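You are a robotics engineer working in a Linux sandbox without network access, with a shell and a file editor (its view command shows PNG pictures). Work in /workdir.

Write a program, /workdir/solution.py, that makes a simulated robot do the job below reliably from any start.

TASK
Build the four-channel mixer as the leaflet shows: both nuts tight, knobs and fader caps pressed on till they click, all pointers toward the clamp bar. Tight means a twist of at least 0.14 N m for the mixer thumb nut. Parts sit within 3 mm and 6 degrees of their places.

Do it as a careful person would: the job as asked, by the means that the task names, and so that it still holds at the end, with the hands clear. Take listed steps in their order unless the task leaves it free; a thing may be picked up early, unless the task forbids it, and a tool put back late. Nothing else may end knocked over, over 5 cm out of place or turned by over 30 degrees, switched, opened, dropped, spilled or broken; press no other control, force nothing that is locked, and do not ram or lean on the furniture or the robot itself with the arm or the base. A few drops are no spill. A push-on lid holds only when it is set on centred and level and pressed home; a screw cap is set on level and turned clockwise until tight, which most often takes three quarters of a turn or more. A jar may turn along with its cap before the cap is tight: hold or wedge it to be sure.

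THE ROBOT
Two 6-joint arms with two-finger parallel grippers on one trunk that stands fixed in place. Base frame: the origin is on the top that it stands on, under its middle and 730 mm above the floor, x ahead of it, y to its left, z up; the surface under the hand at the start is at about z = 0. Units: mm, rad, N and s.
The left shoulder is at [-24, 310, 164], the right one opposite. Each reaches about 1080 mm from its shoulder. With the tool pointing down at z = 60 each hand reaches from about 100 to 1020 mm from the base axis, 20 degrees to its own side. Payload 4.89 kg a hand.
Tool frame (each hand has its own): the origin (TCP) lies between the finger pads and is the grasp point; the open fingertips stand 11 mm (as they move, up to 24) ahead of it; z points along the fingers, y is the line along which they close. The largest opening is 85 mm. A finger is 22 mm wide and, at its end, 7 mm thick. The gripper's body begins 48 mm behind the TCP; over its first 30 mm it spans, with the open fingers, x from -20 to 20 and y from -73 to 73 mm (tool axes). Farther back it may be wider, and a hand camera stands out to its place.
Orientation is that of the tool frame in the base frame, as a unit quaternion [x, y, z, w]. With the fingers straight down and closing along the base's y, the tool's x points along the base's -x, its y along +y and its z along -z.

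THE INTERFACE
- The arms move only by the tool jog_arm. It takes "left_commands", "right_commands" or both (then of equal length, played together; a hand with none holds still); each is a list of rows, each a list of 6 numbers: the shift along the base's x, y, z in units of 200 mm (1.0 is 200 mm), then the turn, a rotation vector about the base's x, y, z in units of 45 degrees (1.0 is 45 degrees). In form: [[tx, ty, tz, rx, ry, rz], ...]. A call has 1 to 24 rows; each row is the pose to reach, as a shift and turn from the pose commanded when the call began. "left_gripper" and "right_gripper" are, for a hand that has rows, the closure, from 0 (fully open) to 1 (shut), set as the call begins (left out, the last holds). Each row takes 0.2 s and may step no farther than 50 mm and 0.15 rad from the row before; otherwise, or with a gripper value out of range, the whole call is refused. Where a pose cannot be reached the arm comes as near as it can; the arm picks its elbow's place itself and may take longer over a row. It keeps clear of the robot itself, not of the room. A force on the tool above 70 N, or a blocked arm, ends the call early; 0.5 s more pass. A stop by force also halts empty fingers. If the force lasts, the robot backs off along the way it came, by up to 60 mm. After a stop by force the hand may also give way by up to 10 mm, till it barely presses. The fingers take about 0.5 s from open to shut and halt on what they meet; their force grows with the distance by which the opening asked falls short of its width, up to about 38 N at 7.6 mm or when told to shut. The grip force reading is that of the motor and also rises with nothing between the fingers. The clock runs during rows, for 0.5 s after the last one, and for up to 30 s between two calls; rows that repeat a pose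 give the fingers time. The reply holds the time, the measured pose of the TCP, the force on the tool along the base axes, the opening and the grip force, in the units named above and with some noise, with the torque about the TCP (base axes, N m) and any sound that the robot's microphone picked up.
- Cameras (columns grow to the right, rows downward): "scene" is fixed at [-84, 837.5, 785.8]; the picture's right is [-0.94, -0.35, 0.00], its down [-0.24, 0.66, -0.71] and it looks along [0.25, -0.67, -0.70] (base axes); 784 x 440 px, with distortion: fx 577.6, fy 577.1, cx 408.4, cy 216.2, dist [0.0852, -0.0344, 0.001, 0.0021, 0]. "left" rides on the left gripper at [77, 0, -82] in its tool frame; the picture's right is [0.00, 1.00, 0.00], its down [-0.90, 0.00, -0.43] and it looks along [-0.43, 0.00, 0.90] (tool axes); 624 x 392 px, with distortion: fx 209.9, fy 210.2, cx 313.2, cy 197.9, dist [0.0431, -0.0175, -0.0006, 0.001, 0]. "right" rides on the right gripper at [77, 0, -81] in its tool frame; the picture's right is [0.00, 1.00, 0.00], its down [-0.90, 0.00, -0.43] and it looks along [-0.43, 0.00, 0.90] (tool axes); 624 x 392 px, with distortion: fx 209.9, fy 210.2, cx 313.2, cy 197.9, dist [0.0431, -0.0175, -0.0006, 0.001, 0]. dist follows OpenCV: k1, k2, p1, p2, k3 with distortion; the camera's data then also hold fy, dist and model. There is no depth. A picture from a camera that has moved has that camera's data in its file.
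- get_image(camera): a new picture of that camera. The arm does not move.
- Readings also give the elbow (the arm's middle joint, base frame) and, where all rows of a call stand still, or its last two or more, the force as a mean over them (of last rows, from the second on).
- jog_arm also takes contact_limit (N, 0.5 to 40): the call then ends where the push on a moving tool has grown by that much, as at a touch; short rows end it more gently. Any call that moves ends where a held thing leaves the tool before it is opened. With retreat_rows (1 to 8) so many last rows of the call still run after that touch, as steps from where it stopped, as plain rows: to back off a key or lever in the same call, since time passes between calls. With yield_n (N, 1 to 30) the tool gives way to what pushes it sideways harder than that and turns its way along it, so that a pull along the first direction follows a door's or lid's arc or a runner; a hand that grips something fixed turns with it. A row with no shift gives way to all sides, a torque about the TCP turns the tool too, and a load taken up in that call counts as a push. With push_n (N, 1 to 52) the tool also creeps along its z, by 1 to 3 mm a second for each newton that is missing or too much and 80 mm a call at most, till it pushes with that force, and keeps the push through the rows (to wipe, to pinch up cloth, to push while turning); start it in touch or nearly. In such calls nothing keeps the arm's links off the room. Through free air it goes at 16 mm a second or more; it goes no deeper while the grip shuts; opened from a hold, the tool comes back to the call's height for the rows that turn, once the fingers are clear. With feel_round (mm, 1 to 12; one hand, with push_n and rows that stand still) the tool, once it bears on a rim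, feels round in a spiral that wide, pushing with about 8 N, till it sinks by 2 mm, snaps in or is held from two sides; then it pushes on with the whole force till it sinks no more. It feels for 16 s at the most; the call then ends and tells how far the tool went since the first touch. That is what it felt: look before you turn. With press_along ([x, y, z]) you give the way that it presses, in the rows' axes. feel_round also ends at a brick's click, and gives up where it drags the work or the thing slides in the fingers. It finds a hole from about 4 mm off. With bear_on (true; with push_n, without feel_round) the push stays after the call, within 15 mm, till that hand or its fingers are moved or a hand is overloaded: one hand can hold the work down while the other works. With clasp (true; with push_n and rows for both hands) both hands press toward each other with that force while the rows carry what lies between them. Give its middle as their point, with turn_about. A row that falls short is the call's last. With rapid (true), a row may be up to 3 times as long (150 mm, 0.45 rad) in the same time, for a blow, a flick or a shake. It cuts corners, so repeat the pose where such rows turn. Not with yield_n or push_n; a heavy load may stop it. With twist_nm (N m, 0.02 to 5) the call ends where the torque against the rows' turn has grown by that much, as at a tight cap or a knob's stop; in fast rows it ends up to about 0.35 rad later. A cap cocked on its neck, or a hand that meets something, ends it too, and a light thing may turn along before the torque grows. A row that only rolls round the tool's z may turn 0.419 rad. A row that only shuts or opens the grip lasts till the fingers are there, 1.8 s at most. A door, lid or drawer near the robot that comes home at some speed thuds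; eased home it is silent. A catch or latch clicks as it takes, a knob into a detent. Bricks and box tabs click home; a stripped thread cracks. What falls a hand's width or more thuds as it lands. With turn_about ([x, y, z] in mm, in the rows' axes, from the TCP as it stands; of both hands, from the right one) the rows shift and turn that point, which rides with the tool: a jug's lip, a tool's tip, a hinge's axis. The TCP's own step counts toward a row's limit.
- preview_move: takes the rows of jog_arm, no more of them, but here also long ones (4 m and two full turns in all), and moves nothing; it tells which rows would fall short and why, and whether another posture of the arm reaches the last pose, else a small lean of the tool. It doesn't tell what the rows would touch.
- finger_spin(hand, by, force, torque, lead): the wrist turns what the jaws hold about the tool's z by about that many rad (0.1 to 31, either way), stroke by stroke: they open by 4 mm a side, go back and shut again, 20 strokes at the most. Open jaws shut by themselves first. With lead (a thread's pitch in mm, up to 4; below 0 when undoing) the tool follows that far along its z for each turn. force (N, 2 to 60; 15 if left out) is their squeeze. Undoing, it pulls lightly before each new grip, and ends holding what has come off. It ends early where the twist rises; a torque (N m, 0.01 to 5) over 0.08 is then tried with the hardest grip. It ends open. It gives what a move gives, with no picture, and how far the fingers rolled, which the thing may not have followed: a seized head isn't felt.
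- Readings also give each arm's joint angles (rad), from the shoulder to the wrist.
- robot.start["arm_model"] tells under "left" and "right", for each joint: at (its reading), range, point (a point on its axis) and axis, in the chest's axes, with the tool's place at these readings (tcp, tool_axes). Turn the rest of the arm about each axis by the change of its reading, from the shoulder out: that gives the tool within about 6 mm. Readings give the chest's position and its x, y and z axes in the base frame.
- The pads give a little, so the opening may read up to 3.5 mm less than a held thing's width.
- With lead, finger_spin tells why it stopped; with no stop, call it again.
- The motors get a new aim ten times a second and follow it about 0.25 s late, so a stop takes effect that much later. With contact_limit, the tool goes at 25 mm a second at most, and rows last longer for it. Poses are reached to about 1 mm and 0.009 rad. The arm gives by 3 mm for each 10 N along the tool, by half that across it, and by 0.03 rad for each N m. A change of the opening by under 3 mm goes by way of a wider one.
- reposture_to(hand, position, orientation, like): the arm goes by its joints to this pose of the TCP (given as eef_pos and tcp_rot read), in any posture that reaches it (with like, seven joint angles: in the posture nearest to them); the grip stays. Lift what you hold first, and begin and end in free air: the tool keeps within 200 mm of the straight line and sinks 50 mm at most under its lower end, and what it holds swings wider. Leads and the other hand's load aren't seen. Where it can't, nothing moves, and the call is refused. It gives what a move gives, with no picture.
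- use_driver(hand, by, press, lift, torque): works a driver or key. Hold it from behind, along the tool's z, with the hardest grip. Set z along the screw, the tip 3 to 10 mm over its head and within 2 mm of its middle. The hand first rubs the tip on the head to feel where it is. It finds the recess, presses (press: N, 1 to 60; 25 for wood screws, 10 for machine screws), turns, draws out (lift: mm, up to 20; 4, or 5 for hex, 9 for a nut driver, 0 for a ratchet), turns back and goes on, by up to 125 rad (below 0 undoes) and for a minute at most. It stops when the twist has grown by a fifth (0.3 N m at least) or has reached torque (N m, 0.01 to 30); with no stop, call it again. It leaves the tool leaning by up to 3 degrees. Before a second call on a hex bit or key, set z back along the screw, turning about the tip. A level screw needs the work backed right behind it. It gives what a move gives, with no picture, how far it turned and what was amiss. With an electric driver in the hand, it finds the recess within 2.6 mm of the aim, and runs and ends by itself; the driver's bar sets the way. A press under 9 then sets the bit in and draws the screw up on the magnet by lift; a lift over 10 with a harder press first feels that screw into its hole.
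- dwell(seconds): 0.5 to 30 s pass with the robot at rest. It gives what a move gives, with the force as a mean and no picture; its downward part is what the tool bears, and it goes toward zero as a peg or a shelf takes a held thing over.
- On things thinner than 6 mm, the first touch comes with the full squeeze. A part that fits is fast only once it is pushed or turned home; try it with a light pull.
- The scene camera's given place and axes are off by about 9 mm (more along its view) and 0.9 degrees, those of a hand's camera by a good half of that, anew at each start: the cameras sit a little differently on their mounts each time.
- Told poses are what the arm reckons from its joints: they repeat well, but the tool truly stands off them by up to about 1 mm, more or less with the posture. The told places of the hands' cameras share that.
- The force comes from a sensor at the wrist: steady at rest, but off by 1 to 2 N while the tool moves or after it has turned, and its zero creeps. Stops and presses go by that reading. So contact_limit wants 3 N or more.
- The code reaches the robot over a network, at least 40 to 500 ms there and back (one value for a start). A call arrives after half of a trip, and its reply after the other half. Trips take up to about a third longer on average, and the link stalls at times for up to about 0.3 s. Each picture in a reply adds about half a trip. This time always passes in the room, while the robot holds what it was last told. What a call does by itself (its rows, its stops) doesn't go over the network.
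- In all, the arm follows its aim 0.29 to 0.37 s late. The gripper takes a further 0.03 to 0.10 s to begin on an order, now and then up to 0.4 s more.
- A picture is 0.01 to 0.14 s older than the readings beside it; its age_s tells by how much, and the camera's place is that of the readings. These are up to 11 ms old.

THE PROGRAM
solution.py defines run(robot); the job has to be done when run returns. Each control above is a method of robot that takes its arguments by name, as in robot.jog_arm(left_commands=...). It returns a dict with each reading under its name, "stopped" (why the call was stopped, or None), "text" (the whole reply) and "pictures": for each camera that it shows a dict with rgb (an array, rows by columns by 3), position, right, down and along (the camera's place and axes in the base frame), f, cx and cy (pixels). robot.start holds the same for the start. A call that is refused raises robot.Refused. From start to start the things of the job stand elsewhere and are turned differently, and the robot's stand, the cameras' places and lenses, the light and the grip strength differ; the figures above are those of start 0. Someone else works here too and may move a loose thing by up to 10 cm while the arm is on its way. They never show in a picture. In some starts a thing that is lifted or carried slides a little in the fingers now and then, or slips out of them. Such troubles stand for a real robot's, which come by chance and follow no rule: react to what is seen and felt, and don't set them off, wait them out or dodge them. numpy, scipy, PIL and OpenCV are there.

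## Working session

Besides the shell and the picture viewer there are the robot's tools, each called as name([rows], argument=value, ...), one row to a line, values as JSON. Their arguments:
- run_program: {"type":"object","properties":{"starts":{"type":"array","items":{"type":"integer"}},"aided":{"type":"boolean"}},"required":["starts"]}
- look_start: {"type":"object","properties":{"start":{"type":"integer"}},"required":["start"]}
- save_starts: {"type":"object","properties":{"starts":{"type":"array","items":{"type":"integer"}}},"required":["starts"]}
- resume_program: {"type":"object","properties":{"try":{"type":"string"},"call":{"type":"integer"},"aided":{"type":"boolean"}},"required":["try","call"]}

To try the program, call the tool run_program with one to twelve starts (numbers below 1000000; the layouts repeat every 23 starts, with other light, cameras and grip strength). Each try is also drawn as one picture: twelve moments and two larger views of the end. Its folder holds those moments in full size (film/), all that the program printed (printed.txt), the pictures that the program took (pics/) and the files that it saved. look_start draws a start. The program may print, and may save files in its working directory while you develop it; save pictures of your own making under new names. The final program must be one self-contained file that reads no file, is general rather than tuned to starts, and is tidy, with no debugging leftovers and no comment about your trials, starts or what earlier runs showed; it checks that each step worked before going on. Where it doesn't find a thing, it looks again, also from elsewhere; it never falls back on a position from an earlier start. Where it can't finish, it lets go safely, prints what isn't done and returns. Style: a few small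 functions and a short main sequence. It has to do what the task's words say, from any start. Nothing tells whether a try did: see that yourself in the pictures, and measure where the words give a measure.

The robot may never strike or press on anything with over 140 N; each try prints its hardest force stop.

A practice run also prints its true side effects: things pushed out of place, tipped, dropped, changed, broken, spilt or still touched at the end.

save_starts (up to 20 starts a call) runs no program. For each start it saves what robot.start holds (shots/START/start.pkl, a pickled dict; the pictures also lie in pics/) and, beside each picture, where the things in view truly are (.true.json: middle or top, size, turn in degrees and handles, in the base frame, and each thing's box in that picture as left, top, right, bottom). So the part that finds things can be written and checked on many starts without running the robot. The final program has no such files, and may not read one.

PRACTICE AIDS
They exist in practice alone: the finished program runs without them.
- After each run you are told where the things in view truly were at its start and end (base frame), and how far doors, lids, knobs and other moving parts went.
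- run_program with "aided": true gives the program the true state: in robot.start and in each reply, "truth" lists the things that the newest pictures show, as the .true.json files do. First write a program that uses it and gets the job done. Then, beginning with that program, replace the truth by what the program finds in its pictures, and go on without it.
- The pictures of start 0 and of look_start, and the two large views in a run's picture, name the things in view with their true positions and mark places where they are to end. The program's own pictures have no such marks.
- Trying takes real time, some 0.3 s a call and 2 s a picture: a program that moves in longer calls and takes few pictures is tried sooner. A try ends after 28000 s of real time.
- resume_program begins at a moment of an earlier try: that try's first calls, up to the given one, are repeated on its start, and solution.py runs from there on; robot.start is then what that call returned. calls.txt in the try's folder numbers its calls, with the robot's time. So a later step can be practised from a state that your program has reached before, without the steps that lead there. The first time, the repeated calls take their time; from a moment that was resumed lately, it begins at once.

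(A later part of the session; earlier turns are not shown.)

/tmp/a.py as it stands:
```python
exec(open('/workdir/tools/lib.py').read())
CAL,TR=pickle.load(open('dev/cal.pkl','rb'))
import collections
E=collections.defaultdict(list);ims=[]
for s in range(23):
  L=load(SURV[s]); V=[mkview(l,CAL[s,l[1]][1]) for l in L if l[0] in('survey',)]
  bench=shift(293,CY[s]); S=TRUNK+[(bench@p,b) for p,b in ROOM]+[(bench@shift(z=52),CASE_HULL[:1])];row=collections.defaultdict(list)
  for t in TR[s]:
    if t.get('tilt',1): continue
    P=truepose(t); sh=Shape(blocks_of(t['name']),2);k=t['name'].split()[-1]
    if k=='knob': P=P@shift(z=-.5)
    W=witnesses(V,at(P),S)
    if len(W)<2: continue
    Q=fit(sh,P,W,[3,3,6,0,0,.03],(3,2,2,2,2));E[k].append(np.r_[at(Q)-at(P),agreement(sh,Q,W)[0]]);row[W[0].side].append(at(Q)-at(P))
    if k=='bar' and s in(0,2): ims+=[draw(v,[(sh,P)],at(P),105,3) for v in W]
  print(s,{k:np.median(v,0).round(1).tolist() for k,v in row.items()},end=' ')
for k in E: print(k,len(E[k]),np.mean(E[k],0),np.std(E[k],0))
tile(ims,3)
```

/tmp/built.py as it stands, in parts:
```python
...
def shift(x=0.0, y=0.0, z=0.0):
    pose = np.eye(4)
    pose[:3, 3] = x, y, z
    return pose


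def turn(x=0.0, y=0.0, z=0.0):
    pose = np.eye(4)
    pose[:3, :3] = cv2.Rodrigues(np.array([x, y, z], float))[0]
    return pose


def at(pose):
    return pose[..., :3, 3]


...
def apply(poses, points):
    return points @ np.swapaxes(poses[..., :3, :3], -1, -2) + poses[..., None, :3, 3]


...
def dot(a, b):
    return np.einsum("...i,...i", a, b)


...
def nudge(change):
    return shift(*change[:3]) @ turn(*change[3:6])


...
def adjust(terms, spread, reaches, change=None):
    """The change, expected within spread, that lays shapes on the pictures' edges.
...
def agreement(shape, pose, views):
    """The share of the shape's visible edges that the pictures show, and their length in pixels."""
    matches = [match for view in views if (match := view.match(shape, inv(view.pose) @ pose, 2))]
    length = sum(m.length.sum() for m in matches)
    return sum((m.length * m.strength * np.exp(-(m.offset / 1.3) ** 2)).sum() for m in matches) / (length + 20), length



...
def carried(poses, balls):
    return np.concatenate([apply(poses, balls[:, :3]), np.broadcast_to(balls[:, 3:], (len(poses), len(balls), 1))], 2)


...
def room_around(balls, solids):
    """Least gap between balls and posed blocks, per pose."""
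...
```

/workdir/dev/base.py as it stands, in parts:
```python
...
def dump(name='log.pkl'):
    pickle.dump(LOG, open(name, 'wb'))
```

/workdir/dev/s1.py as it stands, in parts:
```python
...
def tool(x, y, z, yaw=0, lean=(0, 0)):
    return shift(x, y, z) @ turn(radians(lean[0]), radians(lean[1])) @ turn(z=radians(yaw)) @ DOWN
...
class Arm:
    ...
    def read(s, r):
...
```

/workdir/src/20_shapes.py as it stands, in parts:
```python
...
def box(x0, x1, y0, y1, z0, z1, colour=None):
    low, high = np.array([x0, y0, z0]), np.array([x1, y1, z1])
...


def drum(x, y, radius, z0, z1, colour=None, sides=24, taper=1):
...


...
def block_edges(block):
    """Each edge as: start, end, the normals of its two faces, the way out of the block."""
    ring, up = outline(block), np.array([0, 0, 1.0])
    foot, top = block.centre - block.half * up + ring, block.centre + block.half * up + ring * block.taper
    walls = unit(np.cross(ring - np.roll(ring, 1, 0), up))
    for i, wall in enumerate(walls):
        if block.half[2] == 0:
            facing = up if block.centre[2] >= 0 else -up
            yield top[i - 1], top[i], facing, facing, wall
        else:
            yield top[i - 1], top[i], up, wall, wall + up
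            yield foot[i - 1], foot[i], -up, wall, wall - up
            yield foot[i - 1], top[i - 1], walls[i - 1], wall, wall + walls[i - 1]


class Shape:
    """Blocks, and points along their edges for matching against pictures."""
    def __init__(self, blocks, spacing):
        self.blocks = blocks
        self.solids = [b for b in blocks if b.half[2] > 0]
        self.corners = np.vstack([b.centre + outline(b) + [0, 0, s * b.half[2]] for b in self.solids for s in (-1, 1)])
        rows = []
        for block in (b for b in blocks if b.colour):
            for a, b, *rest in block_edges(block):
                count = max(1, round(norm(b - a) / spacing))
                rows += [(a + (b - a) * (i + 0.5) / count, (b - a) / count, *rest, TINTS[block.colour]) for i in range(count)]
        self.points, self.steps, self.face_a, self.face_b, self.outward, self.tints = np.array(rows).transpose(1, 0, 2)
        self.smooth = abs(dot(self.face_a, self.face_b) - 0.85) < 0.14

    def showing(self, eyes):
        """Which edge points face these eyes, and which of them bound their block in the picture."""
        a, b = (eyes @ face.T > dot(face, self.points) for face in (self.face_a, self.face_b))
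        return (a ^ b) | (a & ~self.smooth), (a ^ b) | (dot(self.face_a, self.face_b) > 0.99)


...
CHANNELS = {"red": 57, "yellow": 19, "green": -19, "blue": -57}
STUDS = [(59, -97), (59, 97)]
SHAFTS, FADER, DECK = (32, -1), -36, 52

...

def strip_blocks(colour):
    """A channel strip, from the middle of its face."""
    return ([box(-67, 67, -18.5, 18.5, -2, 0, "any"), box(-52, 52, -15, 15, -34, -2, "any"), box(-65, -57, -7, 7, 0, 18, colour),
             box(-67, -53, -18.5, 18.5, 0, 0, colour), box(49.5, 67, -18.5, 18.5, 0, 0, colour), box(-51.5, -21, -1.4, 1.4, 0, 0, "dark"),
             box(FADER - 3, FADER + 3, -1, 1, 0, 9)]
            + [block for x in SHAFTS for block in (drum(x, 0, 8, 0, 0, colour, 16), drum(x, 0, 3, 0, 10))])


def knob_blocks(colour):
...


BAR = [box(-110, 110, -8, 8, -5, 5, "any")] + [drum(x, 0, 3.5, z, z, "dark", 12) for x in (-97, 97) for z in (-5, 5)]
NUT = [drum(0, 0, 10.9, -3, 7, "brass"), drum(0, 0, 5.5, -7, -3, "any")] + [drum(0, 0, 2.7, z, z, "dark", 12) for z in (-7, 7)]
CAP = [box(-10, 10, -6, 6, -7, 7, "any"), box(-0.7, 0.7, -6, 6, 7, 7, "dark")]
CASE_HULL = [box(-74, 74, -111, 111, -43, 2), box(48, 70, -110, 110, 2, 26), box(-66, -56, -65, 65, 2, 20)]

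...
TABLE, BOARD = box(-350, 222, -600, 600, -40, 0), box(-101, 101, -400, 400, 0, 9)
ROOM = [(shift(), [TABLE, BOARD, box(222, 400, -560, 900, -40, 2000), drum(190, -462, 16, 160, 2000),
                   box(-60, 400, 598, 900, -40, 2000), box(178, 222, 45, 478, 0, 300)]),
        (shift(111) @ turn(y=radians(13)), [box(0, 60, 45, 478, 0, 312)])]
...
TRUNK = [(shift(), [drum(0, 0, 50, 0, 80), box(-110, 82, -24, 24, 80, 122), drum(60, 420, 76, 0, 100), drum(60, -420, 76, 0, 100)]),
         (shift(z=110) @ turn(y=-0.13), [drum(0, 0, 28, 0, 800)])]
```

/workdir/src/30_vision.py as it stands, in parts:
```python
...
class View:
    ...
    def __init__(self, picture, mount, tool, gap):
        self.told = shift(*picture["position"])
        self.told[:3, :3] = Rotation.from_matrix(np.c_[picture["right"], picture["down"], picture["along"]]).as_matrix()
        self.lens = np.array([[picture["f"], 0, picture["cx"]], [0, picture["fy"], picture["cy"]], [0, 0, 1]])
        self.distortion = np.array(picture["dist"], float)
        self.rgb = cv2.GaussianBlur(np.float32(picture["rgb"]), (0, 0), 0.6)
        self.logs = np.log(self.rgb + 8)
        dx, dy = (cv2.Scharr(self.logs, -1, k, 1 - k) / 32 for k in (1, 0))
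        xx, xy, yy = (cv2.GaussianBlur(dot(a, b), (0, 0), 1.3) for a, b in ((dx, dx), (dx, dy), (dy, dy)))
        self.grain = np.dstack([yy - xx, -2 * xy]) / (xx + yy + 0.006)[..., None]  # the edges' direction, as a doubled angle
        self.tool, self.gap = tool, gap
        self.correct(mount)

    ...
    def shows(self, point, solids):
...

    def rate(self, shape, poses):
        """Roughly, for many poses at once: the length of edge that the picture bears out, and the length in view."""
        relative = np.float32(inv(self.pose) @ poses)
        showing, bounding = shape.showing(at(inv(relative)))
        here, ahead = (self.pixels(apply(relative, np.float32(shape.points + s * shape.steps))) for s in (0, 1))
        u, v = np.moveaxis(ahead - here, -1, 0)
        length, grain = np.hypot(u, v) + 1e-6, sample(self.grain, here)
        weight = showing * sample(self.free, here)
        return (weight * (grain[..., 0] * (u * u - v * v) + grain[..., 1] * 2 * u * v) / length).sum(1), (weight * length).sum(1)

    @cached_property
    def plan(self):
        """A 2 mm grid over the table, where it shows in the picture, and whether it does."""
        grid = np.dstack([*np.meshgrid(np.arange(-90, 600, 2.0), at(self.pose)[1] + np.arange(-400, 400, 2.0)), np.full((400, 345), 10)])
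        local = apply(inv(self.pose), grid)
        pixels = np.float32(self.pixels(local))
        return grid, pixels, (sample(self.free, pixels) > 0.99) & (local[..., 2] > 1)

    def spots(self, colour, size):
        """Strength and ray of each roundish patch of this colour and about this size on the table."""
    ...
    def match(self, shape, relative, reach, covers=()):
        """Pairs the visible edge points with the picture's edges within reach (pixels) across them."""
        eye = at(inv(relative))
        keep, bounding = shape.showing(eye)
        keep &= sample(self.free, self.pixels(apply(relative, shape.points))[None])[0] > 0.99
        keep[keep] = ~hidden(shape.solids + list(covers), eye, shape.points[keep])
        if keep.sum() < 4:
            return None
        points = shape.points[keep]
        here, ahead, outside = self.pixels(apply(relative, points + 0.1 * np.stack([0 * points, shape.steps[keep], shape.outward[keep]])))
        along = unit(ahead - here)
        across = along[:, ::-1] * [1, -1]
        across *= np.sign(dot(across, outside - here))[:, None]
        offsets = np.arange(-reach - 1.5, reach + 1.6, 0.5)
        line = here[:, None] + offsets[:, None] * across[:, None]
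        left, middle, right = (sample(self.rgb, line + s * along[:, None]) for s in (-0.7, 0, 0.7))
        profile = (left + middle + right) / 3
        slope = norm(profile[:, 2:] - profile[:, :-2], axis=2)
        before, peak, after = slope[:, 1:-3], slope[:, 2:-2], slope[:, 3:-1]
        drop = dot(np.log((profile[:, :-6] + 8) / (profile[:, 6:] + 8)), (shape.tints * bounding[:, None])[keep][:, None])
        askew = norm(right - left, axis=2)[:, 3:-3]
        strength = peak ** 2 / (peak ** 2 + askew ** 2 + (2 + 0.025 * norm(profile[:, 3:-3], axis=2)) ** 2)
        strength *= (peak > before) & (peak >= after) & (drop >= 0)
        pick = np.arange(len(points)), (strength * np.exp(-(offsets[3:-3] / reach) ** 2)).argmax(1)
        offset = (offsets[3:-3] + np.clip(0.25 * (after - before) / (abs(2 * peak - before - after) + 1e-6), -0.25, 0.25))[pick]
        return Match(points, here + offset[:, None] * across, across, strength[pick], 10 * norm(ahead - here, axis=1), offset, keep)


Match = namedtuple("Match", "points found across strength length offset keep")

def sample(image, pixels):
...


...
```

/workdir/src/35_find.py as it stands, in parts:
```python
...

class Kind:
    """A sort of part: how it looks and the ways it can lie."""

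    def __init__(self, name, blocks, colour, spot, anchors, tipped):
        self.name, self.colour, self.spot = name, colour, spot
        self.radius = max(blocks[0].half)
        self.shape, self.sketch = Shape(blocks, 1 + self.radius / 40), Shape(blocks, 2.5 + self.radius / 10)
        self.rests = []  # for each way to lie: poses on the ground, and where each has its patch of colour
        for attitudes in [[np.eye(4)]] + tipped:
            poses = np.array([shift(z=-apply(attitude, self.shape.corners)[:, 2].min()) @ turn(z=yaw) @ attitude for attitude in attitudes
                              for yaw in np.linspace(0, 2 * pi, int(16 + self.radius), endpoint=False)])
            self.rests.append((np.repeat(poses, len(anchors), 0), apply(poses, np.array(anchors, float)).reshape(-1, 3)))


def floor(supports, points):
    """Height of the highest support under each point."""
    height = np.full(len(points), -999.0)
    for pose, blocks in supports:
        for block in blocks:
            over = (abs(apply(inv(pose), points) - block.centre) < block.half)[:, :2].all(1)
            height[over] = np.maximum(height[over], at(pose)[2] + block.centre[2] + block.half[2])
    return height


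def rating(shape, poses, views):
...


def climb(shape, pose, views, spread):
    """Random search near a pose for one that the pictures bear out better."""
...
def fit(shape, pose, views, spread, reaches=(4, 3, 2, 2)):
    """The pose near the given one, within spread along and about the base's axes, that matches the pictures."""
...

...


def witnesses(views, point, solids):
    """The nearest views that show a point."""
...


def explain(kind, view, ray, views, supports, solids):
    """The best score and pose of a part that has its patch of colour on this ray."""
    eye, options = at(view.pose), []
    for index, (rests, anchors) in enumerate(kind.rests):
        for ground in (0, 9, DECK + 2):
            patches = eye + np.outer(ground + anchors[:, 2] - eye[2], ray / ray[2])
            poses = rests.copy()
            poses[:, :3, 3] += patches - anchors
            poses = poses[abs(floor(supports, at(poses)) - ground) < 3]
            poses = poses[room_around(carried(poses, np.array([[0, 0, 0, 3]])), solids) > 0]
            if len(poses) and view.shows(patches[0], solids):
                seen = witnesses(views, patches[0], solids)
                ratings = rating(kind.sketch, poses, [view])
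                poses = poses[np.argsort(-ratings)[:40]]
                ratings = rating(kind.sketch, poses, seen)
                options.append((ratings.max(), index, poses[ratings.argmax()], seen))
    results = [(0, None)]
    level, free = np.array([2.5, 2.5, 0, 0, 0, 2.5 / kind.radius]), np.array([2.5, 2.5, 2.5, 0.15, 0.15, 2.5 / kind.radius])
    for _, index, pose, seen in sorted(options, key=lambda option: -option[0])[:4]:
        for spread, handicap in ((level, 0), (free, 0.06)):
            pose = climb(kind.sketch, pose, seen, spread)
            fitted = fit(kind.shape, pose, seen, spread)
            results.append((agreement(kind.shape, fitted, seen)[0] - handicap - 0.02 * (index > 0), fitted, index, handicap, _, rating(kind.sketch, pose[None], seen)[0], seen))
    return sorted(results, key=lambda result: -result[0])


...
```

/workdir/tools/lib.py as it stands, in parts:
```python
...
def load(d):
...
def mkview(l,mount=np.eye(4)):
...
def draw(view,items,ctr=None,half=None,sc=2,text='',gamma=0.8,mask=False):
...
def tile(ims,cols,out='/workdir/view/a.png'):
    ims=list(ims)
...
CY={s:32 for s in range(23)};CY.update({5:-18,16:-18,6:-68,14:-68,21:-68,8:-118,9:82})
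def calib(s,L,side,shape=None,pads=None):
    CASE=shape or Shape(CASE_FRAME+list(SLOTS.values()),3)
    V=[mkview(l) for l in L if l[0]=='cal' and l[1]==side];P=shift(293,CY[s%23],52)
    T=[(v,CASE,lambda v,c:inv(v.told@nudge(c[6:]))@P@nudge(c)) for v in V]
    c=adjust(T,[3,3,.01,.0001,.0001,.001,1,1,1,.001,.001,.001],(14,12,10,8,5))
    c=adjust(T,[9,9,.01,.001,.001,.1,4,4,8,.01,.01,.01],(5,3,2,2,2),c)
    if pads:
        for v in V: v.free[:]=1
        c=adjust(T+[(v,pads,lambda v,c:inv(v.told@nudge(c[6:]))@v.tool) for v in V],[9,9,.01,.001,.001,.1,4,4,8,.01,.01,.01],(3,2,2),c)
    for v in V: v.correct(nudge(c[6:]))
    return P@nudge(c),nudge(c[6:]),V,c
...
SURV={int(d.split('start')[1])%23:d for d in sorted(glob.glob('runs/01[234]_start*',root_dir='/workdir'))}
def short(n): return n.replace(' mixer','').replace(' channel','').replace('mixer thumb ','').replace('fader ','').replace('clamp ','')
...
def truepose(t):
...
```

View /workdir/view/a.png

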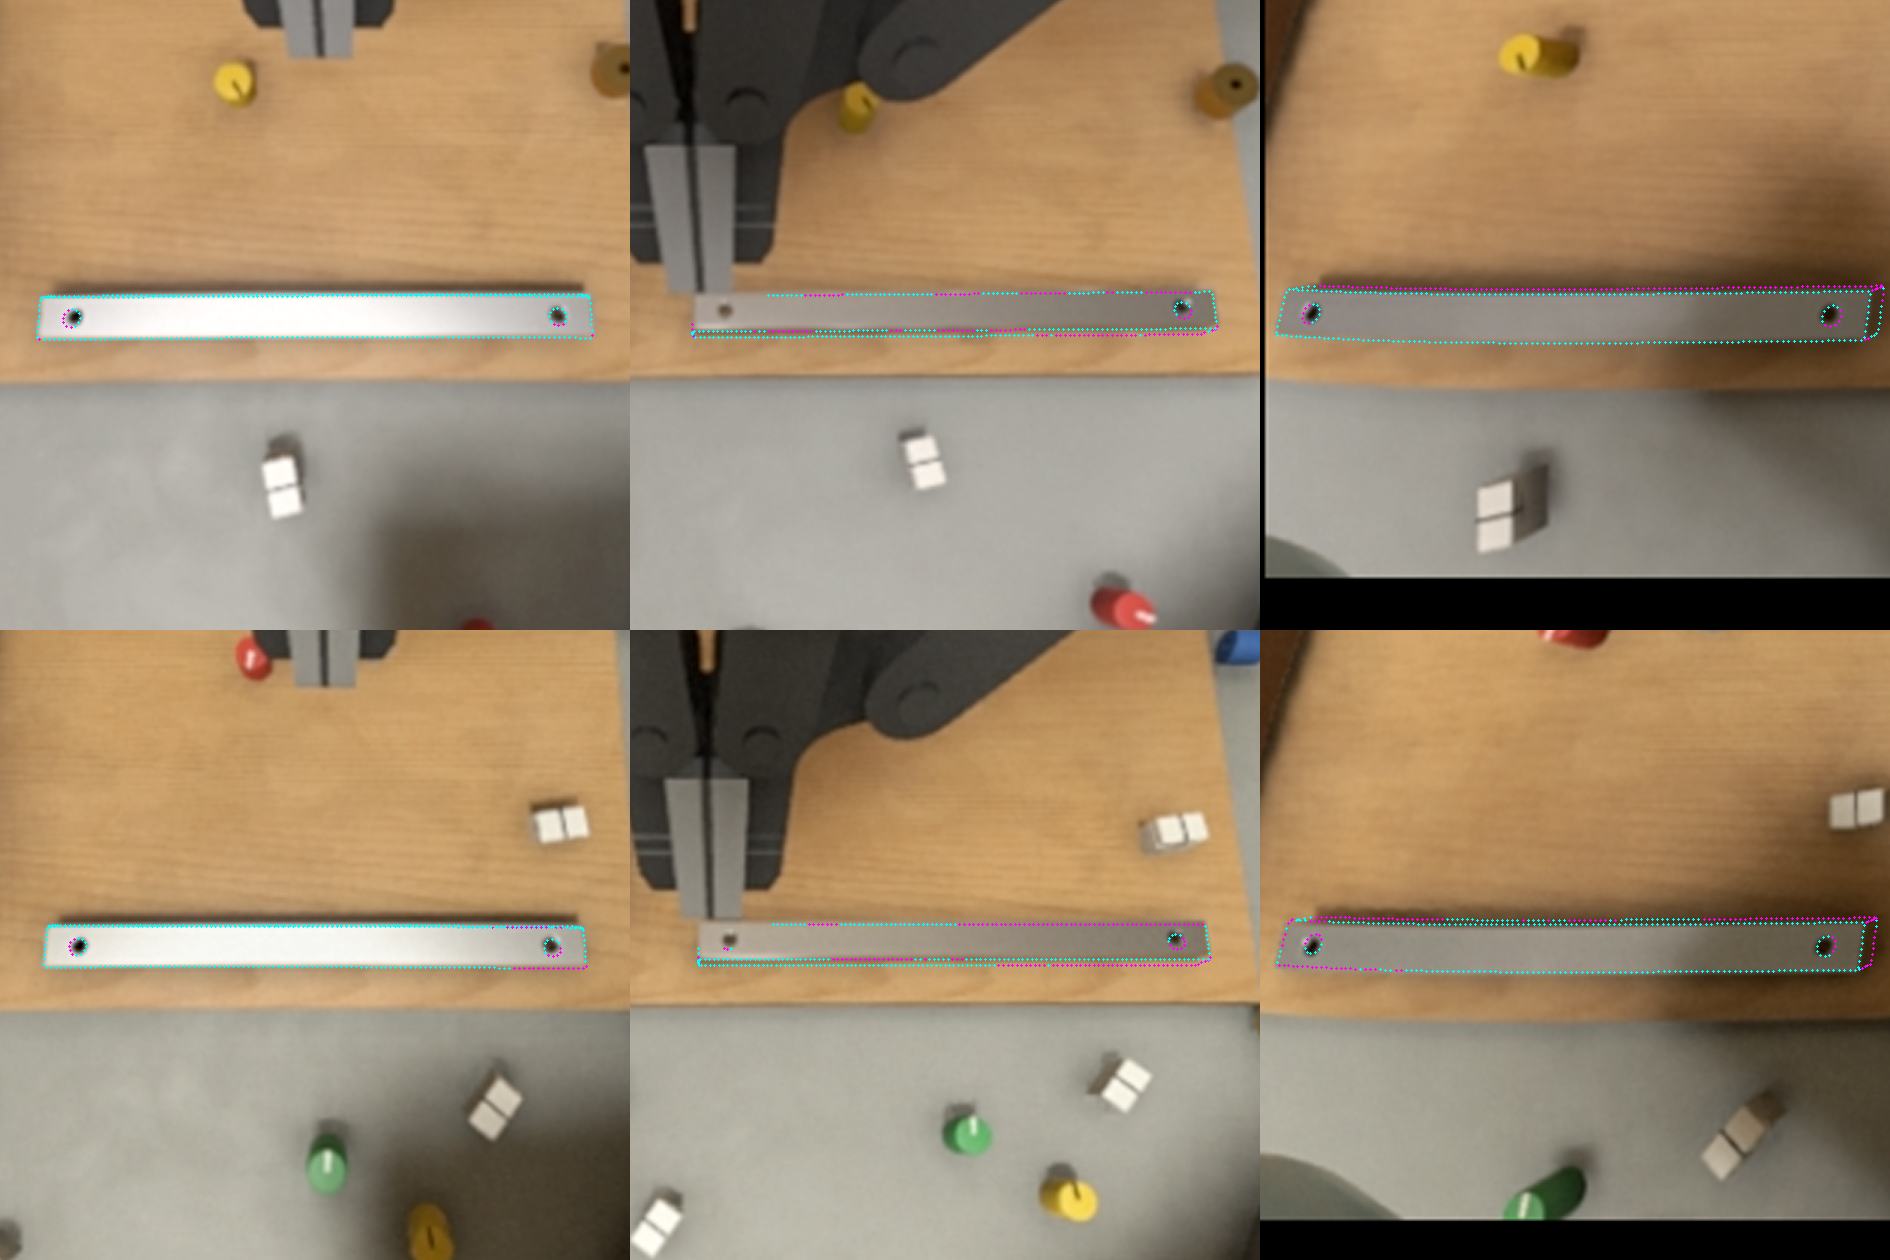

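```bash
cd /workdir; python - <<'E'
p='src/20_shapes.py';s=open(p).read()
a=s.index('SHAFTS, FADER, DECK');b=s.index('def strip_blocks')
s=s[:a]+'''SHAFTS, FADER, FACE = (32, -1), -36, 54

# The case, from its middle at the height of the strips' faces; x points to the back.
CASE_FRAME = ([box(-74, 74, -77.5, 77.5, -45, -3)] + [box(-74, 74, s * 77.5, s * 111, -45, 0) for s in (-1, 1)]
              + [box(-73.5, -67.6, y - 16, y + 16, -3, -3, colour) for colour, y in CHANNELS.items()])
SLOTS = {colour: box(-52.4, 52.4, y - 15.5, y + 15.5, -3, -3, "dark") for colour, y in CHANNELS.items()}


'''+s[b:]
s=s.replace("facing = up if block.centre[2] >= 0 else -up","facing = up if block.centre[2] > -4 else -up")
s=s.replace('box(-67, 67, -18.5, 18.5, -2, 0, "any"), box(-52, 52, -15, 15, -34, -2, "any")','box(-67, 67, -18.5, 18.5, -3, 0, "any"), box(-52, 52, -15, 15, -34, -3, "any")')
s=s.replace("CASE_HULL = [box(-74, 74, -111, 111, -43, 2), box(48, 70, -110, 110, 2, 26), box(-66, -56, -65, 65, 2, 20)]","CASE_HULL = [box(-76, 76, -112, 112, -45, 0)] + [drum(x, y, 2.5, 0, 17) for x, y in STUDS]")
s=s.replace("drum(x, 0, 3.5, z, z","drum(x, 0, 2.9, z, z")
open(p,'w').write(s)
E
sed -i 's/P=shift(293,CY\[s%23\],52)/P=shift(293,CY[s%23],54)/' tools/lib.py; sed -i 's/DECK + 2/FACE/' src/35_find.py
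cat >> tools/lib.py <<'E'
PADS_=Shape([box(-8.2,8.2,s*0.52,s*6.05,-12.2,24.3,'any') for s in(-1,1)],1)
E
cat > tools/recal.py <<'E'
exec(open('/workdir/tools/lib.py').read())
CAL,TR=pickle.load(open('dev/cal.pkl','rb'));E=[]
for s in range(23):
  L=load(SURV[s])
  for side in('left','right'):
    P,M,V,c=calib(s,L,side,pads=PADS_);CAL[s,side]=(P,M);c0=calib(s,L,side)[3]
    E.append(np.r_[c[:2],np.degrees(c[5]),agreement(Shape(CASE_FRAME+list(SLOTS.values()),3),P,V)[0],c[6:9],(c-c0)[6:9],np.degrees((c-c0)[9:])])
print(np.mean(E,0),np.std(E,0),sep='\n');pickle.dump((CAL,TR),open('dev/cal.pkl','wb'))
L0=load('012_start0');pickle.dump({s:calib(0,L0,s,pads=PADS_)[1] for s in('left','right')},open('dev/m0.pkl','wb'))
E
python tools/recal.py; sed -i 's/shift(z=52)/shift(z=54)/; s/^  print(s,{k/  0 and print(s,{k/' /tmp/a.py tools/inv.py; python /tmp/a.py
```

```text
[ 0.06 -0.18  0.01  0.85  0.    1.25 -0.18  0.04  0.96  0.01  0.24 -0.01  0.01]
[0.52 0.48 0.23 0.01 3.48 3.42 6.31 0.41 0.4  0.05 0.1  0.11 0.16]
strip 75 [-0.21 -0.13  0.35  0.67] [0.71 0.69 0.56 0.04]
bar 18 [-0.25 -0.5   1.44  0.71] [0.61 1.23 2.22 0.05]
nut 41 [-0.17 -0.31 -0.1   0.64] [1.09 0.58 0.68 0.08]
knob 174 [-0.28 -0.17  0.16  0.64] [0.83 0.56 0.65 0.07]
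cap 34 [-0.12  0.02 -0.27  0.57] [0.7  0.54 0.54 0.06]
```

```bash
cd /workdir; cat > /tmp/b.py <<'E'
exec(open('/workdir/tools/lib.py').read())
from scipy.optimize import minimize
VV=[]
for s in range(23):
  L=load(SURV[s])
  for side in('left','right'):
    P,M,V,c=calib(s,L,side)
    for v in V: v.free[:]=1;v.logs=v.grain=None
    VV.append(V[:2])
E=[]
for V in VV:
  r=[]
  c=adjust([(v,PADS_,lambda v,c:inv(v.pose)@v.tool@nudge(c)) for v in V],[5,5,5,1e-4,1e-4,1e-4],(4,3,2,2));E.append(c[:3])
print(np.median(E,0),np.std(E,0))
E
python /tmp/b.py
```

```text
[-1.07 -0.03  2.57] [0.64 0.27 0.94]
```

```bash
cd /workdir; sed -i 's/PADS_=Shape(\[box(-8.2,8.2,s\*0.52,s\*6.05,-12.2,24.3/PADS_=Shape([box(-9.3,9.3,s*0.5,s*5.95,-11,24.3/' tools/lib.py; python tools/recal.py;  python /tmp/a.py
```

```text
[-0.02 -0.18  0.    0.85  0.01 -0.97 -0.24  0.05 -1.25 -0.04 -0.32 -0.02  0.02]
[0.52 0.48 0.23 0.02 3.47 3.29 6.31 0.3  0.42 0.04 0.11 0.08 0.24]
strip 75 [ 0.41 -0.11  0.55  0.66] [0.64 0.67 0.77 0.05]
bar 18 [ 0.48  0.13 -0.8   0.73] [0.59 1.11 2.21 0.05]
nut 41 [ 0.61 -0.19 -0.1   0.65] [0.65 0.57 0.62 0.08]
knob 174 [ 0.69 -0.1   0.16  0.64] [0.81 0.61 0.8  0.08]
cap 34 [ 0.54  0.23 -0.51  0.56] [0.87 0.48 0.66 0.07]
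```

```bash
cd /workdir; sed -i 's/box(-9.3,9.3,s\*0.5,s\*5.95,-11,24.3/box(-8.7,8.7,s*0.5,s*6,-11.7,24.3/' tools/lib.py; python tools/recal.py;  python /tmp/a.py
```

```text
[ 0.03 -0.18  0.01  0.85  0.    0.5  -0.21  0.04  0.22 -0.02  0.05 -0.01  0.02]
[0.52 0.48 0.17 0.01 3.46 3.27 6.31 0.34 0.41 0.04 0.1  0.08 0.1 ]
strip 75 [ 0.   -0.13  0.4   0.68] [0.63 0.65 0.49 0.04]
bar 18 [ 0.02 -0.31  0.53  0.73] [0.49 1.   2.2  0.05]
nut 41 [ 0.08 -0.28 -0.06  0.67] [0.82 0.51 0.55 0.07]
knob 174 [ 0.04 -0.15  0.15  0.66] [0.72 0.55 0.59 0.06]
cap 34 [-0.01  0.06 -0.32  0.58] [0.66 0.47 0.49 0.06]
```

```bash
cd /workdir; python - <<'E'
p='src/20_shapes.py';s=open(p).read()
s=s.replace('''        self.smooth = abs(dot(self.face_a, self.face_b) - 0.85) < 0.14
''','''        bend = dot(self.face_a, self.face_b)
        self.smooth, self.printed = abs(bend - 0.85) < 0.14, bend > 0.99
''').replace("(a ^ b) | (dot(self.face_a, self.face_b) > 0.99)","(a ^ b) | self.printed")
s=s.replace('box(-0.7, 0.7, -6, 6, 7, 7, "dark")]','box(-0.7, 0.7, -6, 6, 7, 7, "dark"), box(-3, 3, -1.2, 1.2, -7, -7, "dark")]')
open(p,'w').write(s)
p='src/30_vision.py';s=open(p).read()
s=s.replace("dx, dy = (cv2.Scharr(self.logs, -1, k, 1 - k) / 32 for k in (1, 0))","dx, dy = self.slopes = [cv2.Scharr(self.logs, -1, k, 1 - k) / 32 for k in (1, 0)]")
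a=s.index("        length, grain = np.hypot");b=s.index("    @cached_property")
s=s[:a]+'''        length, grain = np.hypot(u, v) + 1e-6, sample(self.grain, here)
        normals = np.cross(shape.steps, shape.outward)
        sense = np.sign(at(inv(relative)) @ normals.T - dot(normals, shape.points))
        drop = sense * (u * dot(sample(self.slopes[1], here), shape.tints) - v * dot(sample(self.slopes[0], here), shape.tints)) / length
        borne = (grain[..., 0] * (u * u - v * v) + grain[..., 1] * 2 * u * v) / length
        borne *= np.where(bounding & shape.tints.any(1), np.clip(drop / 0.04, 0, 1), 1)
        weight = showing * sample(self.free, here) * (1 + shape.printed)
        return (weight * borne).sum(1), (weight * length).sum(1)

'''+s[b:]
s=s.replace('''        drop = dot(np.log((profile[:, :-6] + 8) / (profile[:, 6:] + 8)), (shape.tints * bounding[:, None])[keep][:, None])
''','''        tints = (shape.tints * bounding[:, None])[keep][:, None]
        drop = dot(np.log((profile[:, :-6] + 8) / (profile[:, 6:] + 8)), tints) - 0.04 * tints.any(2)
''')
s=s.replace("10 * norm(ahead - here, axis=1), offset, keep)","10 * norm(ahead - here, axis=1) * (1 + shape.printed[keep]), offset)").replace("length offset keep","length offset")
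open(p,'w').write(s)
p='src/35_find.py';s=open(p).read()
a=s.index("class Kind");b=s.index("def floor")
s=s[:a]+'''class Kind:
    """A sort of part: how it looks and the ways it can lie."""

    def __init__(self, name, blocks, anchors, flat, leaning):
        self.name, self.anchors, self.radius = name, np.array(anchors, float), max(blocks[0].half)
        self.shape, self.sketch = Shape(blocks, 1 + self.radius / 40), Shape(blocks, 2.5 + self.radius / 10)
        self.level = np.array([2.5, 2.5, 0, 0, 0, 2.5 / self.radius])
        self.free = self.level + [0, 0, 2.5, 0.15, 0.15, 0]
        yaws = [turn(z=yaw) for yaw in np.linspace(0, 2 * pi, int(16 + self.radius), endpoint=False)]
        self.rests = [(np.array([yaw @ attitude for attitude in group for yaw in yaws]), spread, handicap)
                      for groups, spread, handicap in (([[np.eye(4)]], self.level, 0), (flat, self.level, 0.03), (leaning, self.free, 0.06))
                      for group in groups]


'''+s[b:]
a=s.index("def explain");
s=s[:a]+'''def guesses(kind, turns, eye, ray, supports):
    """Poses with these turns that rest on a support and have a patch of colour about on the ray."""
    random = np.random.default_rng(0)
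    poses = np.repeat(turns, max(len(kind.anchors), 200 // len(turns)), 0)
    anchors = apply(poses, kind.anchors)[np.arange(len(poses)), np.arange(len(poses)) % len(kind.anchors)]
    corners = apply(poses, kind.shape.corners)
    lowest = corners[..., 2:] < corners[..., 2:].min(1, keepdims=True) + 0.5
    feet, kept = (corners * lowest).sum(1) / lowest.sum(1), []
    for ground in (0, 9, FACE):
        poses[:, :3, 3] = eye + np.outer(ground + (anchors - feet)[:, 2] - eye[2], ray / ray[2]) - anchors
        poses[:, :2, 3] += random.normal(0, 16 / kind.radius, (len(poses), 2))
        kept.append(poses[abs(floor(supports, at(poses) + feet) - ground) < 3])
    return np.concatenate(kept)


def explain(kinds, view, ray, views, supports, solids):
    """Scores, kinds and poses of parts that may have their patch of colour on this ray, the best first."""
    options, results = [], []
    for kind in kinds:
        for turns, spread, handicap in kind.rests:
            poses = guesses(kind, turns, at(view.pose), ray, supports)
            poses = poses[room_around(carried(poses, np.array([[0, 0, 0, 3]])), solids) > 0]
            seen = len(poses) and witnesses(views, at(poses).mean(0), solids)
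            if seen:
                poses = poses[np.argsort(-rating(kind.sketch, poses, [view]))[:40]]
                ratings = rating(kind.sketch, poses, seen)
                options.append((ratings.max() - handicap, kind, poses[ratings.argmax()], turns, spread, handicap, seen))
    options.sort(key=lambda option: -option[0])
    for rough, kind, pose, turns, spread, handicap, seen in options[:5]:
        if rough > 0.4 * options[0][0]:
            pose = climb(kind.sketch, pose, seen, spread)
            poses = np.r_[[pose], shift(*at(pose)) @ turns]
            pose = fit(kind.shape, poses[rating(kind.sketch, poses, seen).argmax()], seen, spread)
            results.append((agreement(kind.shape, pose, seen)[0] - handicap, kind, pose, handicap, rough, options[0][0]))
    return sorted(results, key=lambda result: -result[0])


def rolls(*angles):
    return [turn(x=angle) for angle in angles]


def pitches(*angles):
    return [turn(y=angle) for angle in angles]


def on_flats(angle):
    return [turn(x=angle) @ turn(z=(k + 0.5) * pi / 4) for k in range(8)]


STRIPS = {colour: Kind(f"{colour} strip", strip_blocks(colour), [(32, 0, 0), (-1, 0, 0), (-61, 0, 9)], [rolls(1.46, -1.46)],
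                       [pitches(0.1, -0.1), rolls(0.33, -0.33)]) for colour in CHANNELS}
KNOBS = {colour: Kind(f"{colour} knob", knob_blocks(colour), [(0, 0, 0)], [on_flats(pi / 2), rolls(pi)], [on_flats(0.6)]) for colour in CHANNELS}
BARS = Kind("bar", BAR, [(97, 0, 5)], [], [pitches(0.06, -0.06)])
NUTS = Kind("nut", NUT, [(0, 0, 2)], [rolls(pi / 2), rolls(pi)], [rolls(0.35, 0.8)])
CAPS = Kind("cap", CAP, [(0, 0, 7), (0, 6, 0)], [rolls(pi / 2), pitches(pi / 2), rolls(pi)], [rolls(0.6) + pitches(0.45)])
'''
open(p,'w').write(s)
E
cat > tools/inv.py <<'E'
exec(open('/workdir/tools/lib.py').read())
CAL,TR=pickle.load(open('dev/cal.pkl','rb'))
def on_ray(view,ray,solids):
    eye=at(view.pose);p=eye-ray*eye[2]/ray[2]
    pts=np.c_[np.linspace(p,p-ray*70/abs(ray[2]),24),np.full(24,3)][None]
    return room_around(pts,solids)[0]<0
for s in map(int,sys.argv[1:]):
  L=load(SURV[s]); V=[mkview(l,CAL[s,l[1]][1]) for l in L if l[0] in('survey',)]
  bench=shift(293,CY[s]); S=TRUNK+[(bench@p,b) for p,b in ROOM]+[(bench@shift(z=54),CASE_HULL[:1])]
  sup=[(bench,[TABLE,BOARD])];parts=[];t0=time.time();rec=[];n=0
  miss=[*STRIPS.values()]+[*KNOBS.values()]*2+[NUTS]*2+[BARS]+[CAPS]*4
  for colour,size,Ks in [(c,16,[STRIPS[c],KNOBS[c]]+[NUTS]*(c=='yellow')) for c in('red','green','blue','yellow')]+[('dark',6,[BARS]),('white',16,[CAPS])]:
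    seeds=sorted([(q,v,ray) for v in V for q,ray in v.spots(colour,size)],key=lambda a:-a[0]);weak=[];tried=0
    def take(r,q):
      sc,K,P=r[:3]
      if K not in miss or room_around(np.array([[[*at(P),5]]]),parts)[0]<0: return
      miss.remove(K);parts.append((P,K.shape.solids))
      tr=[t for t in TR[s] if short(t['name'])==K.name]
      t=min(tr,key=lambda t:norm(at(truepose(t))-at(P))) if tr else None
      e=at(P@shift(z=-8 if 'strip' in K.name else 0))-t['centre'] if t else np.full(3,999)
      rec.append((s,K.name,q,sc,P,0,r[3],e,t,r[4:],0))
    for q,v,ray in seeds:
      if not any(K in miss for K in Ks) or tried>25: break
      p=at(v.pose)+ray*(12-at(v.pose)[2])/ray[2]
      if on_ray(v,ray,parts) or floor(sup,p[None])[0]<-1 or not v.shows(p-ray*10,S): continue
      rs=explain(Ks,v,ray,V,sup,S+parts);n+=1
      if rs and rs[0][0]>0.55: take(rs[0],q)
      elif rs: weak.append((rs[0],q));tried+=1
    for r,q in sorted(weak,key=lambda a:-a[0][0]):
      if r[0]>0.33: take(r,q)
  pickle.dump(rec,open(f'/tmp/inv{s}.pkl','wb'));print(s,n,round(time.time()-t0),[k.name for k in miss] or '',flush=True)
E
cat > tools/invr.py <<'E'
import pickle,numpy as np,collections
np.set_printoptions(precision=1,suppress=True,linewidth=200)
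E=collections.defaultdict(list)
for s in range(23):
  for s,name,q,sc,P,idx,h,e,t,alt,vs in pickle.load(open(f'/tmp/inv{s}.pkl','rb')):
    tl=np.degrees(np.arccos(P[2,2].clip(-1,1)));k=name.split()[-1]
    true=np.linalg.norm(e)<15
    if true:
      dy=0
      if t.get('tilt',0)<30 and k!='nut':
        per=180 if k in('bar','cap') else 360
        dy=(np.degrees(np.arctan2(P[1,0],P[0,0]))-t['yaw']-(0 if k=='bar' else 90)+per/2)%per-per/2
      E[k].append([*e,dy,sc,alt[0],alt[0]/alt[1]])
      if sc<0.42 or np.linalg.norm(e)>3.5 or abs(tl-t.get('tilt',0))>(8 if k not in('strip','bar') else 2.5) or abs(dy)>15: print(s,name,'sc %.2f'%sc,e,'tilt %d/%d'%(tl,t.get('tilt',0)),'dy %d'%dy)
    elif k!='cap' or sc<0.5 or h: print(s,name,'FALSE? %.2f'%sc,P[:3,3],h)
for k in E: print(k,len(E[k]),np.percentile(np.abs(E[k]),90,axis=0)[:4],np.min(E[k],0)[4:].round(2).tolist())
E
export OMP_NUM_THREADS=1 OPENBLAS_NUM_THREADS=1; python tools/inv.py $(seq 0 11) > /tmp/o1 & python tools/inv.py $(seq 12 22) > /tmp/o2; wait; cat /tmp/o1 /tmp/o2 | tr '\n' ';'; python tools/invr.py | tail -50
```

```text
0 48 35 ;1 51 25 ;2 46 20 ;3 43 20 ;4 69 44 ;5 76 50 ;6 100 48 ['nut'];7 26 14 ;8 67 41 ;9 49 25 ;10 72 40 ;11 44 23 ;12 70 43 ;13 44 21 ;14 70 41 ;15 26 15 ;16 28 16 ;17 69 42 ;18 27 16 ;19 45 16 ;20 28 14 ;21 70 39 ;22 48 36 ;1 cap FALSE? 0.48 [ 453.  -403.5    7. ] 0
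3 cap FALSE? 0.47 [ 471.7 -134.2    7. ] 0
4 bar sc 0.73 [-0.3  0.3 -0.6] tilt 7/0 dy 0
4 cap FALSE? 0.49 [ 248.9 -310.4   16. ] 0
4 cap FALSE? 0.47 [ 201.2 -408.3    7. ] 0
5 cap FALSE? 0.48 [ 489.6 -226.     7. ] 0
5 cap FALSE? 0.48 [ 260.  -245.8   16. ] 0
6 bar sc 0.54 [ 0.6 -2.1  4.9] tilt 8/0 dy 0
6 cap FALSE? 0.45 [365.1 126.7  15. ] 0.03
7 bar sc 0.60 [ 0.2 -0.2  1.7] tilt 7/4 dy 0
8 cap sc 0.36 [ 1.1  1.1 -0. ] tilt 0/0 dy 3
9 cap FALSE? 0.52 [180.7 144.3  10.2] 0.06
10 cap FALSE? 0.52 [ 179.1 -247.2    6. ] 0.03
11 cap FALSE? 0.48 [ 383.  -446.2    7. ] 0
14 bar sc 0.66 [ 0.6  0.3 -1.2] tilt 7/4 dy 0
17 nut sc 0.41 [ 0.1 -0.2 -0.2] tilt 90/90 dy 0
17 cap FALSE? 0.51 [ 313.1 -388.2   10. ] 0.03
19 cap FALSE? 0.52 [ 269.4 -378.8    6. ] 0.03
21 cap FALSE? 0.49 [ 472.2 -328.1    7. ] 0
knob 184 [1.1 1.  0.5 3.6] [0.43, 0.04, 0.47]
strip 92 [1.  1.1 1.  0.4] [0.55, 0.08, 0.42]
nut 45 [1.3 0.8 0.  0. ] [0.41, 0.12, 0.44]
bar 23 [0.8 1.2 1.2 0.5] [0.54, 0.22, 0.79]
cap 39 [0.9 1.  0.  1.8] [0.36, 0.09, 0.73]
```

```bash
cd /workdir; cat > /tmp/a.py <<'E'
exec(open('/workdir/tools/lib.py').read())
CAL,TR=pickle.load(open('dev/cal.pkl','rb'));ims=[]
for s in range(23):
  R=[r for r in pickle.load(open(f'/tmp/inv{s}.pkl','rb')) if r[1]=='cap' and (r[3]<0.48 or r[6])]
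  if not R: continue
  L=load(SURV[s]); V=[mkview(l,CAL[s,l[1]][1]) for l in L if l[0] in('survey',)]
  bench=shift(293,CY[s]); S=TRUNK+[(bench@p,b) for p,b in ROOM]+[(bench@shift(z=54),CASE_HULL[:1])]
  for r in R:
    for v in witnesses(V,at(r[4]),S)[:2]: ims.append(draw(v,[(CAPS.shape,r[4])],at(r[4]),24,4,'%d %.2f %.2f h%.2f'%(s,r[3],agreement(CAPS.shape,r[4],[v])[0],r[6])))
tile(ims,10)
E
python /tmp/a.py
```

```text
(no output)
```

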